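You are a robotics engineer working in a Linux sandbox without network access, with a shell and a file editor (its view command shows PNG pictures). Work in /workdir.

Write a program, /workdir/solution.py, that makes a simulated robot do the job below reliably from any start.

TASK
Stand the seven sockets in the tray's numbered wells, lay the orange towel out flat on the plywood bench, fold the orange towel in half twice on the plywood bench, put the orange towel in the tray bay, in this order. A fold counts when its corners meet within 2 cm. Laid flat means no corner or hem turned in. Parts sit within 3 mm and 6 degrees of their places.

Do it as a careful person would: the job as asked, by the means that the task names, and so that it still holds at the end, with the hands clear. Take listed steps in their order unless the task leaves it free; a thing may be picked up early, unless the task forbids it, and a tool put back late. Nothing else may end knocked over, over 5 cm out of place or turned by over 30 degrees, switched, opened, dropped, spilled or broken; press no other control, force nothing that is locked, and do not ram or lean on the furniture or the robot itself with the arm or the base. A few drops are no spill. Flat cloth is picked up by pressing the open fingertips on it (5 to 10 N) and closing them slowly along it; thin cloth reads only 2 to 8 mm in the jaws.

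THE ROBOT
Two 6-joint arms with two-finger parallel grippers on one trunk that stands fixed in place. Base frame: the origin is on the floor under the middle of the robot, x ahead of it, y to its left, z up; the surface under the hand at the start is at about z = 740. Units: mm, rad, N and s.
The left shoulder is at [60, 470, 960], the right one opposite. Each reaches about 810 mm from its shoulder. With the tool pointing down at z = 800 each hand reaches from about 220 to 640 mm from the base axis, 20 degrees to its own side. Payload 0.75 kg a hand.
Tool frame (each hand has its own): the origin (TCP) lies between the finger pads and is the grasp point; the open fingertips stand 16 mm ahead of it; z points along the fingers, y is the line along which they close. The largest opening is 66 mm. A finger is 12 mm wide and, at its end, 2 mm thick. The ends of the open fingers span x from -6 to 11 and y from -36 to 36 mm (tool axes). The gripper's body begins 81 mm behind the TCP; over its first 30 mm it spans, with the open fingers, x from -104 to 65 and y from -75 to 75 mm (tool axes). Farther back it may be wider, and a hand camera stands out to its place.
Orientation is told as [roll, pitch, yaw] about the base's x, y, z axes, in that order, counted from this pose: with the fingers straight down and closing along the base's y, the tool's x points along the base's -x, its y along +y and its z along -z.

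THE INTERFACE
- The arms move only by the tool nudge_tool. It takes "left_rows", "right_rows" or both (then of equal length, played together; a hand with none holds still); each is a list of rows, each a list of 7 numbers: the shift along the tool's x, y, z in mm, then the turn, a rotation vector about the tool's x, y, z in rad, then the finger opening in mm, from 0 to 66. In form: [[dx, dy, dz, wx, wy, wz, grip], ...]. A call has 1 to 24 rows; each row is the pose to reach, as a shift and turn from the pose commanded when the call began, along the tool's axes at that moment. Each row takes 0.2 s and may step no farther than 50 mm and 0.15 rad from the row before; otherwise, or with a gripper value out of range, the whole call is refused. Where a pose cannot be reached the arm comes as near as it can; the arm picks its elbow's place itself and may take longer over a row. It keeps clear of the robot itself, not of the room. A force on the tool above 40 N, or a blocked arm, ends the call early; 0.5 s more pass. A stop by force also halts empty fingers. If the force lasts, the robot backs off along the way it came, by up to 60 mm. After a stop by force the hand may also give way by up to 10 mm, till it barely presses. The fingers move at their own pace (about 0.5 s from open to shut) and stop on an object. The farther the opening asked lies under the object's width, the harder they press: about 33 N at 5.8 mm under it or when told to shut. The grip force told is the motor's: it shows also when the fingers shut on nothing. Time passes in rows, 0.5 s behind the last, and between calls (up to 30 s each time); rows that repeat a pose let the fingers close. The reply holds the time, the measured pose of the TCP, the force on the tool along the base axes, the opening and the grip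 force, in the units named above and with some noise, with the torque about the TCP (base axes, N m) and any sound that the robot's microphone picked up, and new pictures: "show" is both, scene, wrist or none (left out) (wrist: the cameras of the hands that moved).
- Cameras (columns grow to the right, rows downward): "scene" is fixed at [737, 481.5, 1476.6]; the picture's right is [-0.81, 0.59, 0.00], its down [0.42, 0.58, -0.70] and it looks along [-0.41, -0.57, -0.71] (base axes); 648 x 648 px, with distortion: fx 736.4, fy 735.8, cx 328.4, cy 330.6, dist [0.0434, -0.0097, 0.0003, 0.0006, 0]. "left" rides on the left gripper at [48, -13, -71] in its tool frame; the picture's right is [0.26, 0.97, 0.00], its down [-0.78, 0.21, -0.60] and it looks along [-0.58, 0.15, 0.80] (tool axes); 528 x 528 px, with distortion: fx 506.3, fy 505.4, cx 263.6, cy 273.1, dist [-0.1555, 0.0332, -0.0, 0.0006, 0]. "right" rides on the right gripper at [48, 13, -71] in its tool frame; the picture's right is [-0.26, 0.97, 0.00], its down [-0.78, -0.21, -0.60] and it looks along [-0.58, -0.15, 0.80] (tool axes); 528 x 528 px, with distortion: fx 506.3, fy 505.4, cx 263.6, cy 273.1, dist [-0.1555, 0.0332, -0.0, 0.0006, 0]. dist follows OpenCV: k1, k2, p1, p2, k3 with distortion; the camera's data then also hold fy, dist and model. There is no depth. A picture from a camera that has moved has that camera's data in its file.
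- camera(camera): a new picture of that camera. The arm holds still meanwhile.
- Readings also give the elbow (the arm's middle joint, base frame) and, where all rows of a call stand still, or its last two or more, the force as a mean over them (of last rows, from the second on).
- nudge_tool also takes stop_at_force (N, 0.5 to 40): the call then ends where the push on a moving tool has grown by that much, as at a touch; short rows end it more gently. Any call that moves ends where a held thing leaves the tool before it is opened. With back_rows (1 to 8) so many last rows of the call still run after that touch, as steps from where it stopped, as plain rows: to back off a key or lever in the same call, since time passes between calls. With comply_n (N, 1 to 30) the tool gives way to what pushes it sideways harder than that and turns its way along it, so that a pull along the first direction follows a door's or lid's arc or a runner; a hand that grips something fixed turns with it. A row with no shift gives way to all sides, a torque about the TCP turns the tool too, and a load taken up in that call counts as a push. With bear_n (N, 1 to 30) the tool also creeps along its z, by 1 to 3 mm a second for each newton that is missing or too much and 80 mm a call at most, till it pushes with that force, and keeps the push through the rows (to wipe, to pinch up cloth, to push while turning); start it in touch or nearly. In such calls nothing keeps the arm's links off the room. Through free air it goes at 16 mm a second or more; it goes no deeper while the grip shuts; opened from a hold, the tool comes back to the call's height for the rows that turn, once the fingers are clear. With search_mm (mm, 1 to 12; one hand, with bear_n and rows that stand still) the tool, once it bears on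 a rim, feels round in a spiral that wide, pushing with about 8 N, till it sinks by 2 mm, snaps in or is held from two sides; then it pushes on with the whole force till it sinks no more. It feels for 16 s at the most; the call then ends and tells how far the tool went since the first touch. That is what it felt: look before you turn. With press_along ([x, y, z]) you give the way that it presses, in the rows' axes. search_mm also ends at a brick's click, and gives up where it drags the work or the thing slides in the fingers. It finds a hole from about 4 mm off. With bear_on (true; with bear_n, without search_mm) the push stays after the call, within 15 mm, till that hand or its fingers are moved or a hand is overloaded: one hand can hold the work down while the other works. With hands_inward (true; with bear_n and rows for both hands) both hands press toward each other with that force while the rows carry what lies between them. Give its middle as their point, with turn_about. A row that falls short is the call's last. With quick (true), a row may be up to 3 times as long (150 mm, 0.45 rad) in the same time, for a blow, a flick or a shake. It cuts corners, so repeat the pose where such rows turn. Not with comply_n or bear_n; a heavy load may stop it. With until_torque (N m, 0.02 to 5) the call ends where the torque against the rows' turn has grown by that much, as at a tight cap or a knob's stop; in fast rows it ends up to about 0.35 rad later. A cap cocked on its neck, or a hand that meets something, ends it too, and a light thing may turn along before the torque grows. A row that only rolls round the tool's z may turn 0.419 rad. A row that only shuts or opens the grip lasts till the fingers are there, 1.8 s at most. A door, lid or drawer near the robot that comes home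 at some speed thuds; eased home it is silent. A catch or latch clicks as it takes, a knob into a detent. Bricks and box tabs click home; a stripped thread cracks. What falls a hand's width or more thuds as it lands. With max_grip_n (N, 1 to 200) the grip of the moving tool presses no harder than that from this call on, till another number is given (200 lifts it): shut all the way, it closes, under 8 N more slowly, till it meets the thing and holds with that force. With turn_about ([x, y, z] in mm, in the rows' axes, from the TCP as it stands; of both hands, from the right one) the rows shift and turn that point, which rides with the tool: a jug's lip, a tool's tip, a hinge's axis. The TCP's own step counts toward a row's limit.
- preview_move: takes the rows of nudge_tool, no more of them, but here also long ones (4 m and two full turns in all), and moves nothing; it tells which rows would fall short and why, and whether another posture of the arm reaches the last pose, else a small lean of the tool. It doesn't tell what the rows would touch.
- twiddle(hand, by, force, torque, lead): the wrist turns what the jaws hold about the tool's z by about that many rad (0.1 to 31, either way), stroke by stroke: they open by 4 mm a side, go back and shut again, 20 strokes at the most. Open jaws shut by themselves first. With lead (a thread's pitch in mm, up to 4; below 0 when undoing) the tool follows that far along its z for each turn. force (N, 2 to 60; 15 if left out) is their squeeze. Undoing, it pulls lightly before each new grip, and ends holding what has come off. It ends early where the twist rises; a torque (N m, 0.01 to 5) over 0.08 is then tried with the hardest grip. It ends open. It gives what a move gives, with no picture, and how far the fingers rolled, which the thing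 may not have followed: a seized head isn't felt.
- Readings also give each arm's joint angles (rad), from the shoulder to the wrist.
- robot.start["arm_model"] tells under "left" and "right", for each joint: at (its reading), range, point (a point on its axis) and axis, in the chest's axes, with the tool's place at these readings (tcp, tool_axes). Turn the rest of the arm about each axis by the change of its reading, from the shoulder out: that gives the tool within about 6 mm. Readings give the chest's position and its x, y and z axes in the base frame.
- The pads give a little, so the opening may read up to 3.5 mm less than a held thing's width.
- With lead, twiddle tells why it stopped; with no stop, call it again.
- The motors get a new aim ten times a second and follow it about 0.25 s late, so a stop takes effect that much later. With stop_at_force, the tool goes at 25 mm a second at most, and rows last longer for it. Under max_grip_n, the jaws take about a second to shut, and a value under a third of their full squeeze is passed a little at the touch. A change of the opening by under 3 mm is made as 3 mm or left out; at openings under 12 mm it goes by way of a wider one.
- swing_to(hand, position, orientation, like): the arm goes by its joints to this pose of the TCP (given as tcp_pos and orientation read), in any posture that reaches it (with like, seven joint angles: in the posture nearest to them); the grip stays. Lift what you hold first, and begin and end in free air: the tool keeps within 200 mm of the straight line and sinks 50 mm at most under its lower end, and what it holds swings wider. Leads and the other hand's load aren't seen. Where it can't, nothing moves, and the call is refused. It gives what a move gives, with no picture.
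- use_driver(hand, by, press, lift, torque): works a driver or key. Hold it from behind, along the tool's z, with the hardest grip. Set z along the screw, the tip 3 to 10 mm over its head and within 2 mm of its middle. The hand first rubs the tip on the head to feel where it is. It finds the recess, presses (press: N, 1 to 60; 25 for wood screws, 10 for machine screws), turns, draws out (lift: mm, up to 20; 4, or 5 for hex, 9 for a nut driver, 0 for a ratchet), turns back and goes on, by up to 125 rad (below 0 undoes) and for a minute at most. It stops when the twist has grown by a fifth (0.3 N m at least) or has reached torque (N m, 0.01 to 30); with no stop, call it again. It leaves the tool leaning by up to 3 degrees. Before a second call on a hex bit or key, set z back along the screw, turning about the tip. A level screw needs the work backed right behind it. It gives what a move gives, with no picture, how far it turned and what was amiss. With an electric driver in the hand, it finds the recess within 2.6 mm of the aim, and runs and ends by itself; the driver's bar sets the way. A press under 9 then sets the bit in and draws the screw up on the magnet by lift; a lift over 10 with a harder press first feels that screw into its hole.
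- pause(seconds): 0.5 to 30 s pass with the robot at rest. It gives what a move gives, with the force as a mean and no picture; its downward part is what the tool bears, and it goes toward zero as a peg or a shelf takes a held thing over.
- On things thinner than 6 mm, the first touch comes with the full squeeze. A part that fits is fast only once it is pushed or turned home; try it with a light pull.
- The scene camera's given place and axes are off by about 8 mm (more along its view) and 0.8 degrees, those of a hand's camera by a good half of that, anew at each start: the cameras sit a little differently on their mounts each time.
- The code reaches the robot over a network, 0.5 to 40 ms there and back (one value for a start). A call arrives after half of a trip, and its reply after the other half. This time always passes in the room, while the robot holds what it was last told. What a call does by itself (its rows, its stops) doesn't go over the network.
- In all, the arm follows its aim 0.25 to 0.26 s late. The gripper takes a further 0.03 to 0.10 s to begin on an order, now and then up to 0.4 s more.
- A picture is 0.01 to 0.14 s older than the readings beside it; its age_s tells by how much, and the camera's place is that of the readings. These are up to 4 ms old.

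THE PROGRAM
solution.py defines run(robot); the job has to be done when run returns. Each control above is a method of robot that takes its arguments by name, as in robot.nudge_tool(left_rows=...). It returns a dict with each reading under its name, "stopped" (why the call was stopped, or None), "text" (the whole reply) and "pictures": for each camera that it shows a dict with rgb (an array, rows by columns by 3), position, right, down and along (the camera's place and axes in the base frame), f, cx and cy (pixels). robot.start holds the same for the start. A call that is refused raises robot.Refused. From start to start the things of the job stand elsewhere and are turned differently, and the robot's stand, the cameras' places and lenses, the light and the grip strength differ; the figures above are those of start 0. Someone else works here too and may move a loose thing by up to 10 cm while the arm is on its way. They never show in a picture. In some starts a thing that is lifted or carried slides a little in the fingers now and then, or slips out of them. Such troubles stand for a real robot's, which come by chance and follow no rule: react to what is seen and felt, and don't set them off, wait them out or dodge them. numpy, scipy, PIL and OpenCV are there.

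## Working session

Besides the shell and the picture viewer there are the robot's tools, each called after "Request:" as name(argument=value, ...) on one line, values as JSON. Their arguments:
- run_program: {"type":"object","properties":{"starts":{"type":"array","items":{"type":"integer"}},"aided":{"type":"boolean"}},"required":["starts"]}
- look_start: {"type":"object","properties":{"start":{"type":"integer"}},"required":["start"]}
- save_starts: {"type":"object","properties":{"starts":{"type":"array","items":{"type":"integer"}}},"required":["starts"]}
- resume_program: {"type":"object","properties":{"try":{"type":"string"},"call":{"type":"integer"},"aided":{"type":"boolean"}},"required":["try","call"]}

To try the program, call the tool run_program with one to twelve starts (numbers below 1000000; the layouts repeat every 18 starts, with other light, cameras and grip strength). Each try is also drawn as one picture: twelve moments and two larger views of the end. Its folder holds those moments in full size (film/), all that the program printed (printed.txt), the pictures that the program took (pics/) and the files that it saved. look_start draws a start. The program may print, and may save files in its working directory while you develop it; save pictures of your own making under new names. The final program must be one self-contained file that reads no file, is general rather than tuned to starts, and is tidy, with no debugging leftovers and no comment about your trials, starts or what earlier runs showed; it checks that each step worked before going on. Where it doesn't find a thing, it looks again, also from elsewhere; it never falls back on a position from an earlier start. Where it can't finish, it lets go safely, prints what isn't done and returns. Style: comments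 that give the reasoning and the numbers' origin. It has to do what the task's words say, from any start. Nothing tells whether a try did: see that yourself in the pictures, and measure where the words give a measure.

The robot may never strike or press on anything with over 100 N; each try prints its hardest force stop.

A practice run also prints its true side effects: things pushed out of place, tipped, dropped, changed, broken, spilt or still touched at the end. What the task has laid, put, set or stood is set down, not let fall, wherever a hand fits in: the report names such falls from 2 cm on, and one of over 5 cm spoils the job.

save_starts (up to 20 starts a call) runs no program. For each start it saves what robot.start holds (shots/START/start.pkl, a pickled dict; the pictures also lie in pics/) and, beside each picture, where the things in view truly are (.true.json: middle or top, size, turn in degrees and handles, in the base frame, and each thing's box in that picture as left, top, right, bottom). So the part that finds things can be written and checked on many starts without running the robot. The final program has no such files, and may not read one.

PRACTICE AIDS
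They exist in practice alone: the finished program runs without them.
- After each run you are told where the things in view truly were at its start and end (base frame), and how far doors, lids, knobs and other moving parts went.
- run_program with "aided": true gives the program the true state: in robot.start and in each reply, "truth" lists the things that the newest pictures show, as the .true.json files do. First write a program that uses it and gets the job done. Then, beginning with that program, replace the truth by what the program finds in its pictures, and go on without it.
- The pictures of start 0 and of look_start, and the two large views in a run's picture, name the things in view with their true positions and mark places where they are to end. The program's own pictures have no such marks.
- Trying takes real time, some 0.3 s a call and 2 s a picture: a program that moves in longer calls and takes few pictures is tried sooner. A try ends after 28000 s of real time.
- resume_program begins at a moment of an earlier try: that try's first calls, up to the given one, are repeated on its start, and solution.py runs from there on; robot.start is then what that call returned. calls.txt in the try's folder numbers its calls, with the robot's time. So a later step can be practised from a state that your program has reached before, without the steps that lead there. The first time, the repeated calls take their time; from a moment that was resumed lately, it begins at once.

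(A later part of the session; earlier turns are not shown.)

Request:
run_program(starts=[151,169,141,137,148,146], aided=true)

```text
start 151: the program ran to its end; ended at 1088 s after 591 calls; force stops 0; side effects: none; picture: runs/049_start151/film.png
truly, at the start (base frame, mm): eleven millimetre socket middle [296.0, -11.0, 758.0], turned 20.0 degrees; thirteen millimetre socket middle [345.0, -321.0, 759.0], turned 14.0 degrees; fifteen millimetre socket middle [342.0, 53.0, 760.0], turned 80.0 degrees; seventeen millimetre socket middle [289.0, 154.0, 760.0], turned -101.0 degrees; nineteen millimetre socket middle [296.0, 104.0, 761.0], turned 170.0 degrees; twenty-two millimetre socket middle [310.0, -58.0, 762.0], turned -64.0 degrees; twenty-four millimetre socket middle [311.0, -169.0, 762.0], turned 144.0 degrees; orange towel middle [505.0, -298.0, 760.0], its own corners [[544.0, -317.0, 743.0], [581.0, -206.0, 743.0], [344.0, -308.0, 743.0], [519.0, -434.0, 743.0]], 27% lying open; plywood bench top [600.0, -140.0, 740.0], turned 90.0 degrees; tray bay top [527.0, 23.0, 748.0], turned -90.0 degrees; call-out tray middle [502.0, 23.0, 760.0], turned -90.0 degrees; red tape gun middle [459.0, 269.0, 769.0], turned 2.0 degrees
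truly, at the end (base frame, mm): eleven millimetre socket middle [402.0, 145.0, 766.0], turned 51.0 degrees; thirteen millimetre socket middle [402.0, 113.0, 767.0], turned 8.0 degrees; fifteen millimetre socket middle [402.0, 79.0, 768.0], turned 56.0 degrees; seventeen millimetre socket middle [403.0, 42.0, 768.0], turned -84.0 degrees; nineteen millimetre socket middle [402.0, 1.0, 769.0], turned 156.0 degrees; twenty-two millimetre socket middle [402.0, -42.0, 770.0], turned -67.0 degrees; twenty-four millimetre socket middle [402.0, -89.0, 770.0], turned 134.0 degrees; orange towel middle [546.0, 30.0, 767.0], its own corners [[594.0, -37.0, 751.0], [570.0, -76.0, 751.0], [573.0, -93.0, 755.0], [574.0, -91.0, 760.0]], 22% lying open; plywood bench top [600.0, -140.0, 740.0], turned 90.0 degrees; tray bay top [527.0, 23.0, 748.0], turned -90.0 degrees; brown carton right bottom flap middle [370.0, 440.0, 744.0], turned to -0.0 degrees (shut 90.0, open 0.0); brown carton back bottom flap middle [366.0, 475.0, 751.0], turned to 0.0 degrees (shut 90.0, open 0.0); brown carton right wall middle [455.0, 440.0, 744.0], turned to 2.0 degrees (shut 90.0, open 0.0); brown carton back wall middle [455.0, 475.0, 751.0], turned to 178.0 degrees (shut 90.0, open 0.0); red tape gun middle [459.0, 269.0, 769.0], turned 2.0 degrees; brown carton right top flap middle [540.0, 440.0, 744.0], turned to -0.0 degrees (shut 90.0, open 0.0)
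truly, parts that move: brown carton right bottom flap turns from 90 (shut) to 0 (open) degrees: -0 at the start, -0 to -0 on the way, -0 at the end; brown carton back bottom flap turns from 90 (shut) to 0 (open) degrees: 0 at the start, 0 to 0 on the way, 0 at the end; brown carton right wall turns from 90 (shut) to 0 (open) degrees: 2 at the start, 2 to 2 on the way, 2 at the end; brown carton back wall turns from 90 (shut) to 0 (open) degrees: 178 at the start, 178 to 178 on the way, 178 at the end; brown carton back top flap turns from 90 (shut) to 0 (open) degrees: 0 at the start, 0 to 0 on the way, 0 at the end; brown carton right top flap turns from 90 (shut) to 0 (open) degrees: -0 at the start, -0 to -0 on the way, -0 at the end

start 169: the program ran to its end; ended at 1328 s after 712 calls; force stops 0; side effects: none; picture: runs/049_start169/film.png
truly, at the start (base frame, mm): eleven millimetre socket middle [296.0, -11.0, 758.0], turned 20.0 degrees; thirteen millimetre socket middle [345.0, -321.0, 759.0], turned 14.0 degrees; fifteen millimetre socket middle [342.0, 53.0, 760.0], turned 80.0 degrees; seventeen millimetre socket middle [289.0, 154.0, 760.0], turned -101.0 degrees; nineteen millimetre socket middle [296.0, 104.0, 761.0], turned 170.0 degrees; twenty-two millimetre socket middle [310.0, -58.0, 762.0], turned -64.0 degrees; twenty-four millimetre socket middle [311.0, -169.0, 762.0], turned 144.0 degrees; orange towel middle [505.0, -298.0, 760.0], its own corners [[544.0, -317.0, 743.0], [581.0, -206.0, 743.0], [344.0, -308.0, 743.0], [519.0, -434.0, 743.0]], 27% lying open; plywood bench top [600.0, -140.0, 740.0], turned 90.0 degrees; tray bay top [527.0, 23.0, 748.0], turned -90.0 degrees; call-out tray middle [502.0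, 23.0, 760.0], turned -90.0 degrees; red tape gun middle [459.0, 269.0, 769.0], turned 2.0 degrees; brown carton right bottom flap middle [370.0, 440.0, 744.0], turned to -0.0 degrees (shut 90.0, open 0.0)
truly, at the end (base frame, mm): eleven millimetre socket middle [402.0, 144.0, 766.0], turned 39.0 degrees; thirteen millimetre socket middle [402.0, 113.0, 767.0], turned 12.0 degrees; fifteen millimetre socket middle [402.0, 79.0, 768.0], turned 57.0 degrees; seventeen millimetre socket middle [402.0, 42.0, 768.0], turned -82.0 degrees; nineteen millimetre socket middle [402.0, 1.0, 769.0], turned 135.0 degrees; twenty-two millimetre socket middle [402.0, -43.0, 770.0], turned -68.0 degrees; twenty-four millimetre socket middle [402.0, -88.0, 770.0], turned 129.0 degrees; orange towel middle [405.0, -355.0, 745.0], its own corners [[505.0, -125.0, 749.0], [359.0, -162.0, 770.0], [357.0, -577.0, 760.0], [565.0, -554.0, 743.0]], 80% lying open; plywood bench top [600.0, -140.0, 740.0], turned 90.0 degrees; tray bay top [527.0, 23.0, 748.0], turned -90.0 degrees; brown carton right bottom flap middle [370.0, 440.0, 744.0], turned to -0.0 degrees (shut 90.0, open 0.0); brown carton back bottom flap middle [366.0, 475.0, 751.0], turned to 0.0 degrees (shut 90.0, open 0.0); brown carton right wall middle [455.0, 440.0, 744.0], turned to 2.0 degrees (shut 90.0, open 0.0); brown carton back wall middle [455.0, 475.0, 751.0], turned to 178.0 degrees (shut 90.0, open 0.0); red tape gun middle [459.0, 269.0, 769.0], turned 2.0 degrees; brown carton right top flap middle [540.0, 440.0, 744.0], turned to -0.0 degrees (shut 90.0, open 0.0)
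truly, parts that move: brown carton right bottom flap turns from 90 (shut) to 0 (open) degrees: -0 at the start, -0 to -0 on the way, -0 at the end; brown carton back bottom flap turns from 90 (shut) to 0 (open) degrees: 0 at the start, 0 to 0 on the way, 0 at the end; brown carton right wall turns from 90 (shut) to 0 (open) degrees: 2 at the start, 2 to 2 on the way, 2 at the end; brown carton back wall turns from 90 (shut) to 0 (open) degrees: 178 at the start, 178 to 178 on the way, 178 at the end; brown carton right top flap turns from 90 (shut) to 0 (open) degrees: -0 at the start, -0 to -0 on the way, -0 at the end

start 141: the program ran to its end; ended at 1368 s after 734 calls; force stops 1, the hardest at 40 N; side effects: none; picture: runs/049_start141/film.png
truly, at the start (base frame, mm): eleven millimetre socket middle [425.0, -139.0, 758.0], turned -91.0 degrees; thirteen millimetre socket middle [360.0, -139.0, 759.0], turned -127.0 degrees; fifteen millimetre socket middle [337.0, 168.0, 760.0], turned 164.0 degrees; seventeen millimetre socket middle [328.0, 52.0, 760.0], turned -178.0 degrees; nineteen millimetre socket middle [323.0, 103.0, 761.0], turned -32.0 degrees; twenty-two millimetre socket middle [325.0, -57.0, 762.0], turned 65.0 degrees; twenty-four millimetre socket middle [305.0, -210.0, 762.0], turned -107.0 degrees; orange towel middle [524.0, -251.0, 762.0], its own corners [[567.0, -266.0, 743.0], [576.0, -149.0, 743.0], [389.0, -297.0, 743.0], [608.0, -356.0, 743.0]], 23% lying open; plywood bench top [600.0, -90.0, 740.0], turned 90.0 degrees; tray bay top [527.0, 73.0, 748.0], turned -90.0 degrees; call-out tray middle [502.0, 73.0, 760.0], turned -90.0 degrees; red tape gun middle [458.0, 319.0, 769.0], turned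 2.0 degrees
truly, at the end (base frame, mm): eleven millimetre socket middle [403.0, 195.0, 766.0], turned -48.0 degrees; thirteen millimetre socket middle [403.0, 164.0, 767.0], turned -96.0 degrees; fifteen millimetre socket middle [403.0, 129.0, 768.0], turned 173.0 degrees; seventeen millimetre socket middle [403.0, 93.0, 768.0], turned -163.0 degrees; nineteen millimetre socket middle [403.0, 52.0, 769.0], turned -29.0 degrees; twenty-two millimetre socket middle [402.0, 8.0, 770.0], turned 74.0 degrees; twenty-four millimetre socket middle [403.0, -39.0, 770.0], turned -80.0 degrees; orange towel middle [517.0, 67.0, 762.0], its own corners [[437.0, 142.0, 751.0], [469.0, 176.0, 751.0], [472.0, 190.0, 755.0], [467.0, 180.0, 769.0]], 25% lying open; plywood bench top [600.0, -90.0, 740.0], turned 90.0 degrees; tray bay top [528.0, 73.0, 748.0], turned -90.0 degrees; red tape gun middle [458.0, 319.0, 769.0], turned 2.0 degrees; brown carton right wall middle [455.0, 490.0, 744.0], turned to 2.0 degrees (shut 90.0, open 0.0); brown carton back wall middle [455.0, 525.0, 751.0], turned to 178.0 degrees (shut 90.0, open 0.0); brown carton right top flap middle [540.0, 490.0, 744.0], turned to -0.0 degrees (shut 90.0, open 0.0); brown carton back top flap middle [544.0, 525.0, 751.0], turned to 0.0 degrees (shut 90.0, open 0.0); blue t-shirt middle [477.0, -692.0, 768.0], its own corners (two of the hem, then the upper outer ends) [[392.0, -693.0, 741.0], [502.0, -656.0, 741.0], [376.0, -833.0, 748.0], [429.0, -572.0, 741.0]], the middle of its top edge [619.0, -756.0, 742.0], 21% lying open
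truly, parts that move: brown carton back top flap turns from 90 (shut) to 0 (open) degrees: 0 at the start, 0 to 0 on the way, 0 at the end; brown carton right bottom flap turns from 90 (shut) to 0 (open) degrees: -0 at the start, -0 to -0 on the way, -0 at the end; brown carton back bottom flap turns from 90 (shut) to 0 (open) degrees: 0 at the start, 0 to 0 on the way, 0 at the end; brown carton right wall turns from 90 (shut) to 0 (open) degrees: 2 at the start, 2 to 2 on the way, 2 at the end; brown carton back wall turns from 90 (shut) to 0 (open) degrees: 178 at the start, 178 to 178 on the way, 178 at the end; brown carton left bottom flap turns from 90 (shut) to 0 (open) degrees: 0 at the start, 0 to 0 on the way, 0 at the end; brown carton right top flap turns from 90 (shut) to 0 (open) degrees: -0 at the start, -0 to -0 on the way, -0 at the end

start 137: the program ran to its end; ended at 1565 s after 821 calls; force stops 1, the hardest at 40 N; side effects: none; picture: runs/049_start137/film.png
truly, at the start (base frame, mm): eleven millimetre socket middle [373.0, 64.0, 758.0], turned -134.0 degrees; thirteen millimetre socket middle [321.0, -17.0, 759.0], turned 43.0 degrees; fifteen millimetre socket middle [348.0, 115.0, 760.0], turned 88.0 degrees; seventeen millimetre socket middle [387.0, 107.0, 760.0], turned 180.0 degrees; nineteen millimetre socket middle [349.0, 161.0, 761.0], turned 49.0 degrees; twenty-two millimetre socket middle [382.0, 5.0, 762.0], turned 97.0 degrees; twenty-four millimetre socket middle [386.0, -213.0, 762.0], turned 0.0 degrees; orange towel middle [527.0, -201.0, 762.0], its own corners [[558.0, -231.0, 743.0], [619.0, -133.0, 743.0], [378.0, -191.0, 744.0], [561.0, -327.0, 743.0]], 25% lying open; plywood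 bench top [650.0, -40.0, 740.0], turned 90.0 degrees; tray bay top [577.0, 123.0, 748.0], turned -90.0 degrees; call-out tray middle [552.0, 123.0, 760.0], turned -90.0 degrees; red tape gun middle [508.0, 369.0, 769.0], turned 2.0 degrees
truly, at the end (base frame, mm): eleven millimetre socket middle [451.0, 247.0, 766.0], turned -83.0 degrees; thirteen millimetre socket middle [451.0, 217.0, 767.0], turned 65.0 degrees; fifteen millimetre socket middle [450.0, 181.0, 768.0], turned 101.0 degrees; seventeen millimetre socket middle [450.0, 146.0, 768.0], turned 158.0 degrees; nineteen millimetre socket middle [450.0, 105.0, 769.0], turned 51.0 degrees; twenty-two millimetre socket middle [450.0, 62.0, 770.0], turned 97.0 degrees; twenty-four millimetre socket middle [450.0, 16.0, 770.0], turned -22.0 degrees; orange towel middle [566.0, 125.0, 764.0], its own corners [[515.0, 225.0, 751.0], [521.0, 204.0, 751.0], [513.0, 235.0, 765.0], [513.0, 242.0, 751.0]], 24% lying open; plywood bench top [650.0, -40.0, 740.0], turned 90.0 degrees; tray bay top [575.0, 125.0, 748.0], turned -91.0 degrees; red tape gun middle [508.0, 369.0, 769.0], turned 2.0 degrees; brown carton right bottom flap middle [420.0, 540.0, 744.0], turned to -0.0 degrees (shut 90.0, open 0.0); brown carton back bottom flap middle [416.0, 575.0, 751.0], turned to 0.0 degrees (shut 90.0, open 0.0); brown carton right wall middle [505.0, 540.0, 744.0], turned to 2.0 degrees (shut 90.0, open 0.0); brown carton back wall middle [505.0, 575.0, 751.0], turned to 178.0 degrees (shut 90.0, open 0.0); brown carton right top flap middle [590.0, 540.0, 744.0], turned to -0.0 degrees (shut 90.0, open 0.0)
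truly, parts that move: brown carton back bottom flap turns from 90 (shut) to 0 (open) degrees: 0 at the start, 0 to 0 on the way, 0 at the end; brown carton right wall turns from 90 (shut) to 0 (open) degrees: 2 at the start, 2 to 2 on the way, 2 at the end; brown carton back wall turns from 90 (shut) to 0 (open) degrees: 178 at the start, 178 to 178 on the way, 178 at the end; brown carton back top flap turns from 90 (shut) to 0 (open) degrees: 0 at the start, 0 to 0 on the way, 0 at the end; brown carton right bottom flap turns from 90 (shut) to 0 (open) degrees: -0 at the start, -0 to -0 on the way, -0 at the end; brown carton right top flap turns from 90 (shut) to 0 (open) degrees: -0 at the start, -0 to -0 on the way, -0 at the end

start 148: the program ran to its end; ended at 1534 s after 814 calls; force stops 2, the hardest at 40 N; side effects: none; picture: runs/049_start148/film.png
truly, at the start (base frame, mm): eleven millimetre socket middle [400.0, 27.0, 758.0], turned -14.0 degrees; thirteen millimetre socket middle [331.0, 235.0, 759.0], turned -43.0 degrees; fifteen millimetre socket middle [314.0, 100.0, 760.0], turned 10.0 degrees; seventeen millimetre socket middle [333.0, 284.0, 760.0], turned -132.0 degrees; nineteen millimetre socket middle [271.0, 298.0, 761.0], turned 128.0 degrees; twenty-two millimetre socket middle [335.0, -129.0, 762.0], turned -111.0 degrees; twenty-four millimetre socket middle [305.0, 41.0, 762.0], turned -142.0 degrees; orange towel middle [539.0, -111.0, 763.0], its own corners [[574.0, -138.0, 743.0], [617.0, -24.0, 743.0], [381.0, -112.0, 744.0], [555.0, -238.0, 743.0]], 25% lying open; plywood bench top [600.0, 60.0, 740.0], turned 90.0 degrees; tray bay top [527.0, 223.0, 748.0], turned -90.0 degrees; call-out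 tray middle [502.0, 223.0, 760.0], turned -90.0 degrees; red tape gun middle [459.0, 469.0, 769.0], turned 2.0 degrees
truly, at the end (base frame, mm): eleven millimetre socket middle [402.0, 345.0, 766.0], turned 18.0 degrees; thirteen millimetre socket middle [403.0, 314.0, 767.0], turned -60.0 degrees; fifteen millimetre socket middle [402.0, 281.0, 768.0], turned 34.0 degrees; seventeen millimetre socket middle [402.0, 243.0, 768.0], turned -161.0 degrees; nineteen millimetre socket middle [402.0, 203.0, 769.0], turned 130.0 degrees; twenty-two millimetre socket middle [402.0, 159.0, 770.0], turned -85.0 degrees; twenty-four millimetre socket middle [402.0, 114.0, 770.0], turned -127.0 degrees; orange towel middle [524.0, 219.0, 760.0], its own corners [[468.0, 325.0, 756.0], [447.0, 322.0, 755.0], [456.0, 315.0, 769.0], [465.0, 333.0, 760.0]], 27% lying open; plywood bench top [600.0, 60.0, 740.0], turned 90.0 degrees; tray bay top [527.0, 224.0, 748.0], turned -90.0 degrees; red tape gun middle [459.0, 469.0, 769.0], turned 2.0 degrees; blue t-shirt middle [476.0, -543.0, 768.0], its own corners (two of the hem, then the upper outer ends) [[391.0, -544.0, 741.0], [502.0, -506.0, 741.0], [375.0, -683.0, 748.0], [429.0, -422.0, 741.0]], the middle of its top edge [619.0, -607.0, 742.0], 21% lying open; call-out tray middle [502.0, 224.0, 760.0], turned -90.0 degrees; brown carton right wall middle [455.0, 640.0, 744.0], turned to 2.0 degrees (shut 90.0, open 0.0); brown carton back wall middle [455.0, 675.0, 751.0], turned to 178.0 degrees (shut 90.0, open 0.0); brown carton right top flap middle [540.0, 640.0, 744.0], turned to -0.0 degrees (shut 90.0, open 0.0)
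truly, parts that move: brown carton right wall turns from 90 (shut) to 0 (open) degrees: 2 at the start, 2 to 2 on the way, 2 at the end; brown carton back wall turns from 90 (shut) to 0 (open) degrees: 178 at the start, 178 to 178 on the way, 178 at the end; brown carton back bottom flap turns from 90 (shut) to 0 (open) degrees: 0 at the start, 0 to 0 on the way, 0 at the end; brown carton right bottom flap turns from 90 (shut) to 0 (open) degrees: -0 at the start, -0 to -0 on the way, -0 at the end; brown carton right top flap turns from 90 (shut) to 0 (open) degrees: -0 at the start, -0 to -0 on the way, -0 at the end

start 146: the program ran to its end; ended at 1612 s after 792 calls; force stops 0; side effects: none; picture: runs/049_start146/film.png
truly, at the start (base frame, mm): eleven millimetre socket middle [325.0, -57.0, 758.0], turned 30.0 degrees; thirteen millimetre socket middle [354.0, 191.0, 759.0], turned 61.0 degrees; fifteen millimetre socket middle [308.0, 195.0, 760.0], turned 0.0 degrees; seventeen millimetre socket middle [377.0, 263.0, 760.0], turned -69.0 degrees; nineteen millimetre socket middle [338.0, 6.0, 761.0], turned 1.0 degrees; twenty-two millimetre socket middle [383.0, 71.0, 762.0], turned 100.0 degrees; twenty-four millimetre socket middle [395.0, -58.0, 762.0], turned -160.0 degrees; orange towel middle [556.0, -116.0, 761.0], its own corners [[589.0, -135.0, 743.0], [633.0, -26.0, 743.0], [396.0, -118.0, 745.0], [583.0, -251.0, 743.0]], 27% lying open; plywood bench top [650.0, 10.0, 740.0], turned 90.0 degrees; tray bay top [577.0, 173.0, 748.0], turned -90.0 degrees; call-out tray middle [552.0, 173.0, 760.0], turned -90.0 degrees; red tape gun middle [508.0, 419.0, 769.0], turned 2.0 degrees
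truly, at the end (base frame, mm): eleven millimetre socket middle [452.0, 294.0, 766.0], turned 71.0 degrees; thirteen millimetre socket middle [452.0, 263.0, 767.0], turned 43.0 degrees; fifteen millimetre socket middle [453.0, 229.0, 768.0], turned 8.0 degrees; seventeen millimetre socket middle [452.0, 192.0, 768.0], turned -72.0 degrees; nineteen millimetre socket middle [452.0, 152.0, 769.0], turned 19.0 degrees; twenty-two millimetre socket middle [453.0, 108.0, 770.0], turned 97.0 degrees; twenty-four millimetre socket middle [453.0, 63.0, 770.0], turned -146.0 degrees; orange towel middle [576.0, 180.0, 764.0], its own corners [[513.0, 285.0, 760.0], [515.0, 296.0, 752.0], [520.0, 281.0, 751.0], [551.0, 279.0, 751.0]], 25% lying open; plywood bench top [650.0, 10.0, 740.0], turned 90.0 degrees; tray bay top [578.0, 173.0, 748.0], turned -90.0 degrees; red tape gun middle [508.0, 419.0, 769.0], turned 2.0 degrees; blue t-shirt middle [527.0, -592.0, 768.0], its own corners (two of the hem, then the upper outer ends) [[441.0, -593.0, 741.0], [552.0, -556.0, 741.0], [426.0, -733.0, 748.0], [479.0, -472.0, 741.0]], the middle of its top edge [669.0, -656.0, 742.0], 21% lying open; brown carton right wall middle [505.0, 590.0, 744.0], turned to 2.0 degrees (shut 90.0, open 0.0); brown carton back wall middle [505.0, 625.0, 751.0], turned to 178.0 degrees (shut 90.0, open 0.0); call-out tray middle [552.0, 173.0, 760.0], turned -90.0 degrees; brown carton right top flap middle [590.0, 590.0, 744.0], turned to -0.0 degrees (shut 90.0, open 0.0)
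truly, parts that move: brown carton back bottom flap turns from 90 (shut) to 0 (open) degrees: 0 at the start, 0 to 0 on the way, 0 at the end; brown carton back wall turns from 90 (shut) to 0 (open) degrees: 178 at the start, 178 to 178 on the way, 178 at the end; brown carton back top flap turns from 90 (shut) to 0 (open) degrees: 0 at the start, 0 to 0 on the way, 0 at the end; brown carton right bottom flap turns from 90 (shut) to 0 (open) degrees: -0 at the start, -0 to -0 on the way, -0 at the end; brown carton right wall turns from 90 (shut) to 0 (open) degrees: 2 at the start, 2 to 2 on the way, 2 at the end; brown carton right top flap turns from 90 (shut) to 0 (open) degrees: -0 at the start, -0 to -0 on the way, -0 at the end
```

```bash
cd /workdir; python3 dev/r5.py 049 "f1 drawn,al start,al pinched,f2 over" | cut -c1-200; grep -h -E "KEEP|STUCK|SOCKETS" runs/049_*/log.txt | cut -c1-150 | head -40
```

```text
== 049_start137
#388 f1 start t694 [[48,47],[57,454]] pname=low
#414 hem over lo[[48,37,3],[73,469,3]] up[[98,22,12],[112,454,40]] tip[[110,42,13],[114,438,23]] g[4.2, 3.8]
#417 hem laid lo[[55,33,3],[73,468,3]] up[[91,15,6],[63,444,12]]
#431 al seen err [[[-2,1],[-11,-2]],[[2,0],[3,0]]] off [[36,-18],[-10,-24]]
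#451 hem over lo[[46,35,3],[69,467,3]] up[[66,21,25],[65,454,38]] tip[[66,47,14],[70,432,20]] g[2.3, 2.3]
#454 hem laid lo[[48,34,3],[69,467,3]] up[[55,21,17],[50,455,11]]
#468 al seen err [[[2,1],[-10,1]],[[1,1],[3,2]]] off [[7,-13],[-19,-12]]
#477 f2 pinched lo[[46,41,3],[84,464,3]] up[[53,30,17],[56,460,14]] tip[[102,448,1]] g[8.0]
#485 f2 laid lo[[46,38,3],[61,31,30]] up[[52,27,10],[43,26,18]]
#492 packet seen top [60,32] outer [44,27] est [[50,35],[56,22],[53,27],[60,32]] SPREAD 19
#501 st pinched lo[[64,53,16],[66,69,56]] up[[79,42,18],[63,43,34]] tip[[117,82,11]] g[9.5]
#506 st over lo[[197,-229,11],[230,-223,83]] up[[230,-250,19],[222,-248,67]] tip[[261,-212,25]] g[7.6]
#509 st laid lo[[197,-227,11],[221,-266,33]] up[[219,-254,11],[212,-267,11]]
#516 bay seen top [221,-264,32] outer [213,-267,32] est None SPREAD 46
#649 f1 start t1269 [[36,30],[53,453]] pname=low
#675 hem over lo[[55,27,3],[52,465,3]] up[[118,18,43],[114,456,53]] tip[[116,46,28],[112,441,23]] g[3.4, 2.7]
#678 hem laid lo[[55,27,3],[52,465,3]] up[[85,30,9],[78,462,16]]
#692 al seen err [[[3,5],[4,0]],[[3,0],[2,-1]]] off [[30,3],[26,-3]]
#713 hem over lo[[43,34,3],[49,463,3]] up[[75,31,39],[60,457,34]] tip[[74,53,25],[62,431,16]] g[2.7, 2.3]
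#716 hem laid lo[[43,33,3],[49,463,3]] up[[60,30,19],[46,456,18]]
#730 al seen err [[[1,1],[4,0]],[[4,0],[2,1]]] off [[17,-3],[-3,-7]]
#750 hem over lo[[26,36,3],[48,463,3]] up[[55,23,35],[57,456,36]] tip[[55,48,22],[61,432,20]] g[2.7, 2.3]
#753 hem laid lo[[27,36,3],[48,463,3]] up[[32,28,13],[41,456,14]]
#767 al seen err [[[3,-6],[2,0]],[[4,1],[3,-1]]] off [[5,-8],[-7,-7]]
#776 f2 pinched lo[[26,39,3],[65,466,6]] up[[30,36,11],[58,462,24]] tip[[95,445,2]] g[4.6]
#784 f2 laid lo[[27,32,3],[36,31,27]] up[[31,28,8],[31,12,13]]
#791 packet seen top [38,32] outer [32,14] est [[30,30],[36,29],[32,14],[38,32]] SPREAD 20
#799 st pinched lo[[56,35,3],[53,65,50]] up[[67,39,16],[61,32,31]] tip[[101,73,10]] g[9.9]
#804 st over lo[[220,-222,11],[217,-221,67]] up[[230,-241,22],[225,-249,48]] tip[[262,-209,27]] g[6.8]
#807 st laid lo[[221,-224,11],[213,-255,25]] up[[215,-245,11],[213,-262,11]]
#812 bay seen top [214,-261,32] outer [214,-261,32] est None SPREAD 39
== 049_start141
#332 f1 start t536 [[43,41],[67,461]] pname=low
#358 hem over lo[[41,41,3],[77,475,7]] up[[103,25,22],[121,451,41]] tip[[115,44,27],[114,438,23]] g[4.5, 3.0]
#361 hem laid lo[[41,41,3],[77,475,7]] up[[87,23,9],[89,456,13]]
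#371 al seen err [[[-4,0],[-4,-1]],[[-2,-3],[-4,0]]] off [[46,-18],[12,-19]]
#390 hem over lo[[30,42,3],[75,474,8]] up[[49,42,27],[84,467,34]] tip[[50,57,22],[81,440,20]] g[2.4, 2.4]
#393 hem laid lo[[31,42,3],[76,474,8]] up[[34,40,15],[72,468,13]]
#403 al seen err [[[1,-1],[-6,0]],[[-2,-1],[-5,-1]]] off [[3,-2],[-4,-6]]
#411 f2 pinched lo[[31,46,3],[86,471,23]] up[[34,44,14],[84,469,29]] tip[[115,454,1]] g[7.5]
#419 f2 laid lo[[31,34,3],[32,36,20]] up[[33,33,9],[27,21,15]]
#426 packet seen top [31,36] outer [24,20] est [[32,41],[32,39],[28,20],[31,36]] SPREAD 16
#434 st pinched lo[[50,41,3],[45,56,43]] up[[51,44,13],[50,36,18]] tip[[94,74,10]] g[10.2]
#439 st over lo[[260,-248,27],[225,-225,71]] up[[225,-239,31],[227,-247,45]] tip[[262,-209,26]] g[8.7]
#442 st laid lo[[256,-255,18],[220,-251,42]] up[[225,-244,13],[218,-267,30]]
#447 bay seen top [217,-250,32] outer [216,-269,32] est None SPREAD 40
#610 f1 start t1164 [[60,28],[55,465]] pname=steep
#636 hem over lo[[44,37,6],[78,473,7]] up[[115,20,40],[117,452,22]] tip[[114,46,28],[112,439,21]] g[2.7, 4.2]
#639 hem laid lo[[44,37,6],[79,472,7]] up[[92,13,12],[83,440,9]]
#649 al seen err [[[-2,0],[-5,-2]],[[-2,-1],[-6,-1]]] off [[48,-24],[4,-32]]
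#668 hem over lo[[37,36,3],[77,472,7]] up[[55,29,20],[85,460,33]] tip[[57,54,9],[81,435,20]] g[2.4, 2.4]
#671 hem laid lo[[37,35,4],[78,471,7]] up[[42,28,19],[74,460,14]]
#681 al seen err [[[0,2],[-7,-1]],[[6,-1],[-4,-1]]] off [[5,-7],[-4,-11]]
#689 f2 pinched lo[[36,44,4],[96,472,15]] up[[41,37,18],[83,466,17]] tip[[117,450,1]] g[5.1]
#697 f2 laid lo[[36,35,3],[41,34,22]] up[[40,28,8],[40,22,18]]
#704 packet seen top [39,35] outer [37,24] est [[37,37],[48,27],[38,24],[39,35]] SPREAD 14
#712 st pinched lo[[55,46,3],[49,64,42]] up[[53,49,15],[57,39,21]] tip[[103,71,10]] g[9.9]
#717 st over lo[[185,-214,11],[223,-217,71]] up[[223,-241,35],[235,-249,42]] tip[[263,-213,24]] g[8.1]
#720 st laid lo[[185,-214,11],[215,-252,29]] up[[217,-248,11],[220,-262,15]]
#725 bay seen top [213,-252,32] outer [216,-264,32] est None SPREAD 59
== 049_start146
#285 f1 start t477 [[58,36],[69,457]] pname=low
#311 hem over lo[[49,30,3],[57,462,8]] up[[96,22,17],[118,456,54]] tip[[109,43,13],[113,440,25]] g[3.8, 2.9]
#314 hem laid lo[[55,24,3],[57,461,8]] up[[90,13,13],[71,444,16]]
#332 al seen err [[[-4,4],[2,0]],[[1,-1],[1,2]]] off [[35,-11],[14,-17]]
#351 hem over lo[[42,30,3],[52,460,8]] up[[65,20,38],[67,450,32]] tip[[66,45,24],[66,431,19]] g[2.5, 2.7]
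#354 hem laid lo[[42,30,3],[53,459,8]] up[[49,20,19],[51,451,13]]
#372 al seen err [[[1,-3],[3,1]],[[2,0],[1,3]]] off [[7,-10],[-2,-8]]
#381 f2 pinched lo[[43,33,3],[67,447,22]] up[[48,26,18],[71,447,34]] tip[[101,436,4]] g[6.5]
#389 f2 laid lo[[43,31,3],[45,35,20]] up[[47,23,9],[42,23,17]]
#396 packet seen top [48,36] outer [43,23] est [[43,27],[51,20],[44,23],[48,36]] SPREAD 12
#404 st pinched lo[[74,37,5],[59,60,50]] up[[79,34,11],[70,31,18]] tip[[108,76,9]] g[14.5]
#409 st over lo[[228,-240,17],[210,-210,66]] up[[233,-239,24],[221,-240,27]] tip[[262,-206,29]] g[9.0]
#412 st laid lo[[232,-257,12],[216,-244,26]] up[[219,-247,11],[210,-249,13]]
#417 bay seen top [216,-248,32] outer [213,-249,32] est None SPREAD 23
#651 f1 start t1336 [[47,48],[29,463]] pname=steep
#677 hem over lo[[49,23,3],[53,457,8]] up[[109,24,37],[117,449,51]] tip[[110,45,14],[113,440,22]] g[3.4, 3.6]
#680 hem laid lo[[45,23,3],[54,457,8]] up[[78,17,10],[74,438,12]]
#698 al seen err [[[-4,2],[1,1]],[[2,-1],[1,2]]] off [[33,-6],[20,-19]]
#717 hem over lo[[31,29,3],[50,458,8]] up[[49,16,28],[62,441,34]] tip[[51,41,14],[60,425,17]] g[2.5, 2.5]
#720 hem laid lo[[32,28,3],[51,458,8]] up[[36,14,11],[46,447,18]]
#738 al seen err [[[0,-2],[1,1]],[[2,1],[1,2]]] off [[4,-14],[-5,-11]]
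#747 f2 pinched lo[[32,32,3],[63,456,24]] up[[36,22,12],[56,448,30]] tip[[97,438,4]] g[7.6]
#755 f2 laid lo[[30,25,3],[32,24,20]] up[[35,14,9],[26,18,14]]
#762 packet seen top [33,27] outer [28,19] est [[32,26],[38,15],[29,19],[33,27]] SPREAD 12
#770 st pinched lo[[64,33,4],[43,57,53]] up[[64,29,20],[55,24,24]] tip[[97,68,9]] g[13.9]
#775 st over lo[[244,-244,22],[204,-213,65]] up[[225,-240,32],[219,-246,42]] tip[[263,-206,30]] g[9.0]
#778 st laid lo[[249,-251,11],[211,-257,20]] up[[218,-253,11],[213,-268,12]]
#783 bay seen top [208,-257,32] outer [209,-268,32] est None SPREAD 40
== 049_start148
#286 f1 start t461 [[47,29],[60,455]] pname=low
#312 hem over lo[[84,19,3],[60,455,7]] up[[122,20,47],[122,457,53]] tip[[113,52,29],[114,443,22]] g[3.8, 2.9]
#315 hem laid lo[[84,19,3],[60,455,7]] up[[77,35,9],[89,463,12]]
#330 al seen err [[[-10,-1],[3,-4]],[[-2,-1],[0,-2]]] off [[-7,16],[29,8]]
#349 hem over lo[[78,3,8],[27,410,7]] up[[86,10,36],[76,436,39]] tip[[90,36,26],[69,416,18]] g[4.0, 2.5]
#352 hem laid lo[[79,0,3],[27,410,7]] up[[76,10,10],[48,440,8]]
#368 al seen err [[[-1,-2],[-5,21]],[[0,0],[0,-3]]] off [[-3,10],[21,30]]
#387 hem over lo[[82,-9,15],[7,391,8]] up[[99,-8,40],[30,425,32]] tip[[92,17,26],[29,398,17]] g[4.2, 2.5]
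#390 hem laid lo[[81,-12,3],[7,391,8]] up[[86,-3,32],[14,419,9]]
#406 al seen err [[[-5,-3],[-5,21]],[[-5,-2],[0,-2]]] off [[5,9],[7,28]]
#414 f2 pinched lo[[80,-12,3],[20,396,22]] up[[82,-4,22],[27,416,17]] tip[[56,405,3]] g[3.8]
#422 f2 laid lo[[80,-12,3],[-26,183,-12]] up[[81,-5,18],[79,4,25]]
#428 al seen err None off [[1,7],[105,-179]]
#608 f1 start t1182 [[32,15],[33,451]] pname=low
#634 hem over lo[[51,39,6],[60,472,3]] up[[109,25,35],[120,463,40]] tip[[112,46,29],[113,447,22]] g[3.8, 2.7]
#637 hem laid lo[[51,39,6],[60,472,3]] up[[83,27,8],[84,456,14]]
#652 al seen err [[[4,-2],[-1,-2]],[[-2,-2],[-1,0]]] off [[32,-12],[24,-16]]
#671 hem over lo[[47,66,3],[49,457,3]] up[[67,30,41],[72,460,37]] tip[[69,53,26],[65,438,18]] g[4.8, 2.3]
#674 hem laid lo[[20,44,7],[50,457,3]] up[[53,30,12],[56,464,15]]
#688 al seen err [[[-1,-1],[0,5]],[[-1,-2],[-1,-1]]] off [[33,-14],[6,7]]
#707 hem over lo[[8,68,3],[35,461,3]] up[[30,35,38],[63,454,36]] tip[[33,57,21],[56,431,17]] g[5.0, 2.7]
#710 hem laid lo[[-13,47,6],[36,461,3]] up[[18,34,12],[40,458,16]]
#726 al seen err [[[-4,-3],[1,-4]],[[-1,-2],[0,-1]]] off [[31,-13],[4,-3]]
#745 hem over lo[[-30,64,0],[34,461,3]] up[[-7,36,32],[50,443,37]] tip[[-4,56,16],[43,424,17]] g[5.0, 2.7]
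#748 hem laid lo[[-24,51,-40],[34,461,3]] up[[-19,37,10],[34,455,16]]
#760 al seen err [[[7,-15],[0,-2]],[[1,-2],[-1,-3]]] off [[5,-14],[0,-6]]
#768 f2 pinched lo[[-25,51,-40],[45,454,23]] up[[-19,36,10],[40,449,29]] tip[[75,433,3]] g[6.1]
#776 f2 laid lo[[-26,48,-39],[-25,48,19]] up[[-18,33,3],[-23,31,12]]
#784 packet seen top [-26,46] outer [-25,26] est [[-17,36],[-18,35],[-27,26],[-26,46]] SPREAD 17
#792 st pinched lo[[-20,40,-13],[-7,70,48]] up[[-1,52,15],[-3,46,32]] tip[[38,70,10]] g[10.9]
#797 st over lo[[210,-248,19],[210,-206,61]] up[[221,-231,27],[219,-235,49]] tip[[263,-206,28]] g[9.7]
#800 st laid lo[[195,-243,15],[204,-236,29]] up[[216,-246,16],[213,-254,20]]
#805 bay seen top [206,-237,32] outer [199,-256,32] est None SPREAD 21
== 049_start151
#464 f1 start t843 [[45,29],[24,460]] pname=steep
#490 hem over lo[[58,26,3],[60,462,10]] up[[99,24,24],[112,450,51]] tip[[107,46,26],[108,430,24]] g[3.2, 3.0]
#493 hem laid lo[[58,26,3],[60,462,10]] up[[90,14,6],[75,437,10]]
#503 al seen err [[[-4,2],[-3,-1]],[[-1,-3],[-2,-1]]] off [[32,-12],[15,-25]]
#522 hem over lo[[47,28,3],[55,460,9]] up[[70,22,23],[64,453,37]] tip[[66,43,12],[64,427,19]] g[3.0, 2.4]
#525 hem laid lo[[50,28,3],[54,460,7]] up[[59,21,14],[46,452,22]]
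#535 al seen err [[[-1,-2],[0,-1]],[[0,-2],[-3,-1]]] off [[9,-7],[-8,-8]]
#544 f2 pinched lo[[50,33,3],[65,454,21]] up[[59,27,13],[53,454,28]] tip[[94,442,2]] g[7.6]
#552 f2 laid lo[[50,29,3],[49,26,18]] up[[59,23,8],[42,19,10]]
#559 packet seen top [47,26] outer [42,18] est [[49,26],[59,19],[36,18],[47,26]] SPREAD 17
#566 st pinched lo[[75,37,18],[72,42,54]] up[[79,40,27],[75,37,54]] tip[[110,60,7]] g[10.5]
#572 st over lo[[342,-82,11],[305,-67,81]] up[[300,-55,41],[305,-63,75]] tip[[284,-81,23]] g[7.8]
#575 st laid lo[[342,-85,11],[322,-31,20]] up[[318,-46,11],[321,-29,15]]
== 049_start169
#459 f1 start t780 [[57,-2],[12,420]] pname=steep
#485 hem over lo[[45,36,3],[63,473,6]] up[[102,22,17],[107,451,42]] tip[[105,47,22],[108,432,24]] g[3.8, 3.0]
#488 hem laid lo[[45,36,3],[63,473,6]] up[[90,22,11],[80,453,12]]
#498 al seen err [[[-4,2],[-5,-2]],[[10,-2],[-5,-2]]] off [[45,-14],[17,-20]]
#517 hem over lo[[32,39,3],[59,471,6]] up[[52,36,20],[72,465,36]] tip[[53,46,24],[67,441,20]] g[4.0, 2.5]
#520 hem laid lo[[34,37,3],[60,471,5]] up[[26,41,4],[57,467,12]]
#530 al seen err [[[-11,0],[-5,-2]],[[5,-4],[-4,-1]]] off [[-8,4],[-3,-4]]
#538 f2 pinched lo[[34,42,3],[74,468,20]] up[[26,46,3],[75,471,28]] tip[[100,450,2]] g[8.2]
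#546 f2 laid lo[[35,35,3],[25,44,23]] up[[22,39,3],[25,25,18]]
#553 packet seen top [24,43] outer [23,25] est [[23,37],[31,37],[23,25],[24,43]] SPREAD 19
#560 st pinched lo[[48,32,3],[27,59,44]] up[[26,41,24],[31,33,34]] tip[[85,59,7]] g[13.0]
#566 st over lo[[326,-58,11],[329,-69,65]] up[[346,-61,20],[318,-46,58]] tip[[283,-85,25]] g[9.8]
#569 st laid lo[[339,-54,11],[337,-43,23]] up[[354,-61,11],[335,-29,12]]
#577 bay seen top [335,-40,32] outer [347,-28,32] est None SPREAD 37
[213 276s] SOCKETS 11:2.2/0 13:1.7/0 15:2.4/0 17:1.5/0 19:0.7/0 22:0.5/0 24:1.2/0 [550.0, 125.0, 760.0] -91.00
[520 934s] KEEP []
[816 1558s] KEEP []
[821 1565s] SOCKETS 11:2.2/0 13:1.7/0 15:2.4/0 17:1.5/0 19:0.7/0 22:0.5/0 24:1.2/0 [550.0, 125.0, 760.0] -91.00
[266 356s] SOCKETS 11:1.4/0 13:1.4/0 15:0.7/0 17:1.5/0 19:0.5/0 22:1.2/0 24:0.9/0 [502.0, 73.0, 760.0] -90.00
[451 747s] KEEP []
[729 1361s] KEEP []
[734 1368s] SOCKETS 11:1.4/0 13:1.4/0 15:0.7/0 17:1.5/0 19:0.5/0 22:1.2/0 24:0.9/0 [502.0, 73.0, 760.0] -90.00
[203 256s] SOCKETS 11:1.2/0 13:1.8/0 15:1.2/0 17:1.1/0 19:1.8/0 22:0.6/0 24:1.7/0 [552.0, 173.0, 760.0] -90.00
[421 741s] KEEP []
[787 1605s] KEEP []
[792 1612s] SOCKETS 11:1.2/0 13:1.1/0 15:0.7/0 17:1.1/0 19:1.1/0 22:0.6/0 24:1.3/0 [552.0, 173.0, 760.0] -90.00
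[212 263s] SOCKETS 11:1.2/0 13:0.4/0 15:1.9/0 17:1.1/0 19:1.1/0 22:1.2/0 24:1.7/0 [502.0, 224.0, 760.0] -90.00
[448 775s] KEEP []
[809 1527s] KEEP []
[814 1534s] SOCKETS 11:1.2/0 13:0.4/0 15:1.9/0 17:1.1/0 19:1.1/0 22:1.2/0 24:1.7/0 [502.0, 224.0, 760.0] -90.00
[239 311s] SOCKETS 11:1.7/0 13:1.1/0 15:1.2/0 17:0.5/0 19:1.1/0 22:1.2/0 24:1.3/0 [502.0, 23.0, 760.0] -90.00
[591 1088s] SOCKETS 11:1.7/0 13:1.1/0 15:1.2/0 17:0.5/0 19:1.1/0 22:1.2/0 24:1.3/0 [502.0, 23.0, 760.0] -90.00
[266 363s] SOCKETS 11:1.2/0 13:1.1/0 15:1.2/0 17:1.1/0 19:1.1/0 22:1.8/0 24:1.3/0 [502.0, 23.0, 760.0] -90.00
[603 1052s] KEEP []
[712 1328s] SOCKETS 11:1.2/0 13:1.1/0 15:1.2/0 17:1.1/0 19:1.1/0 22:1.8/0 24:1.1/0 [502.0, 23.0, 760.0] -90.00
```

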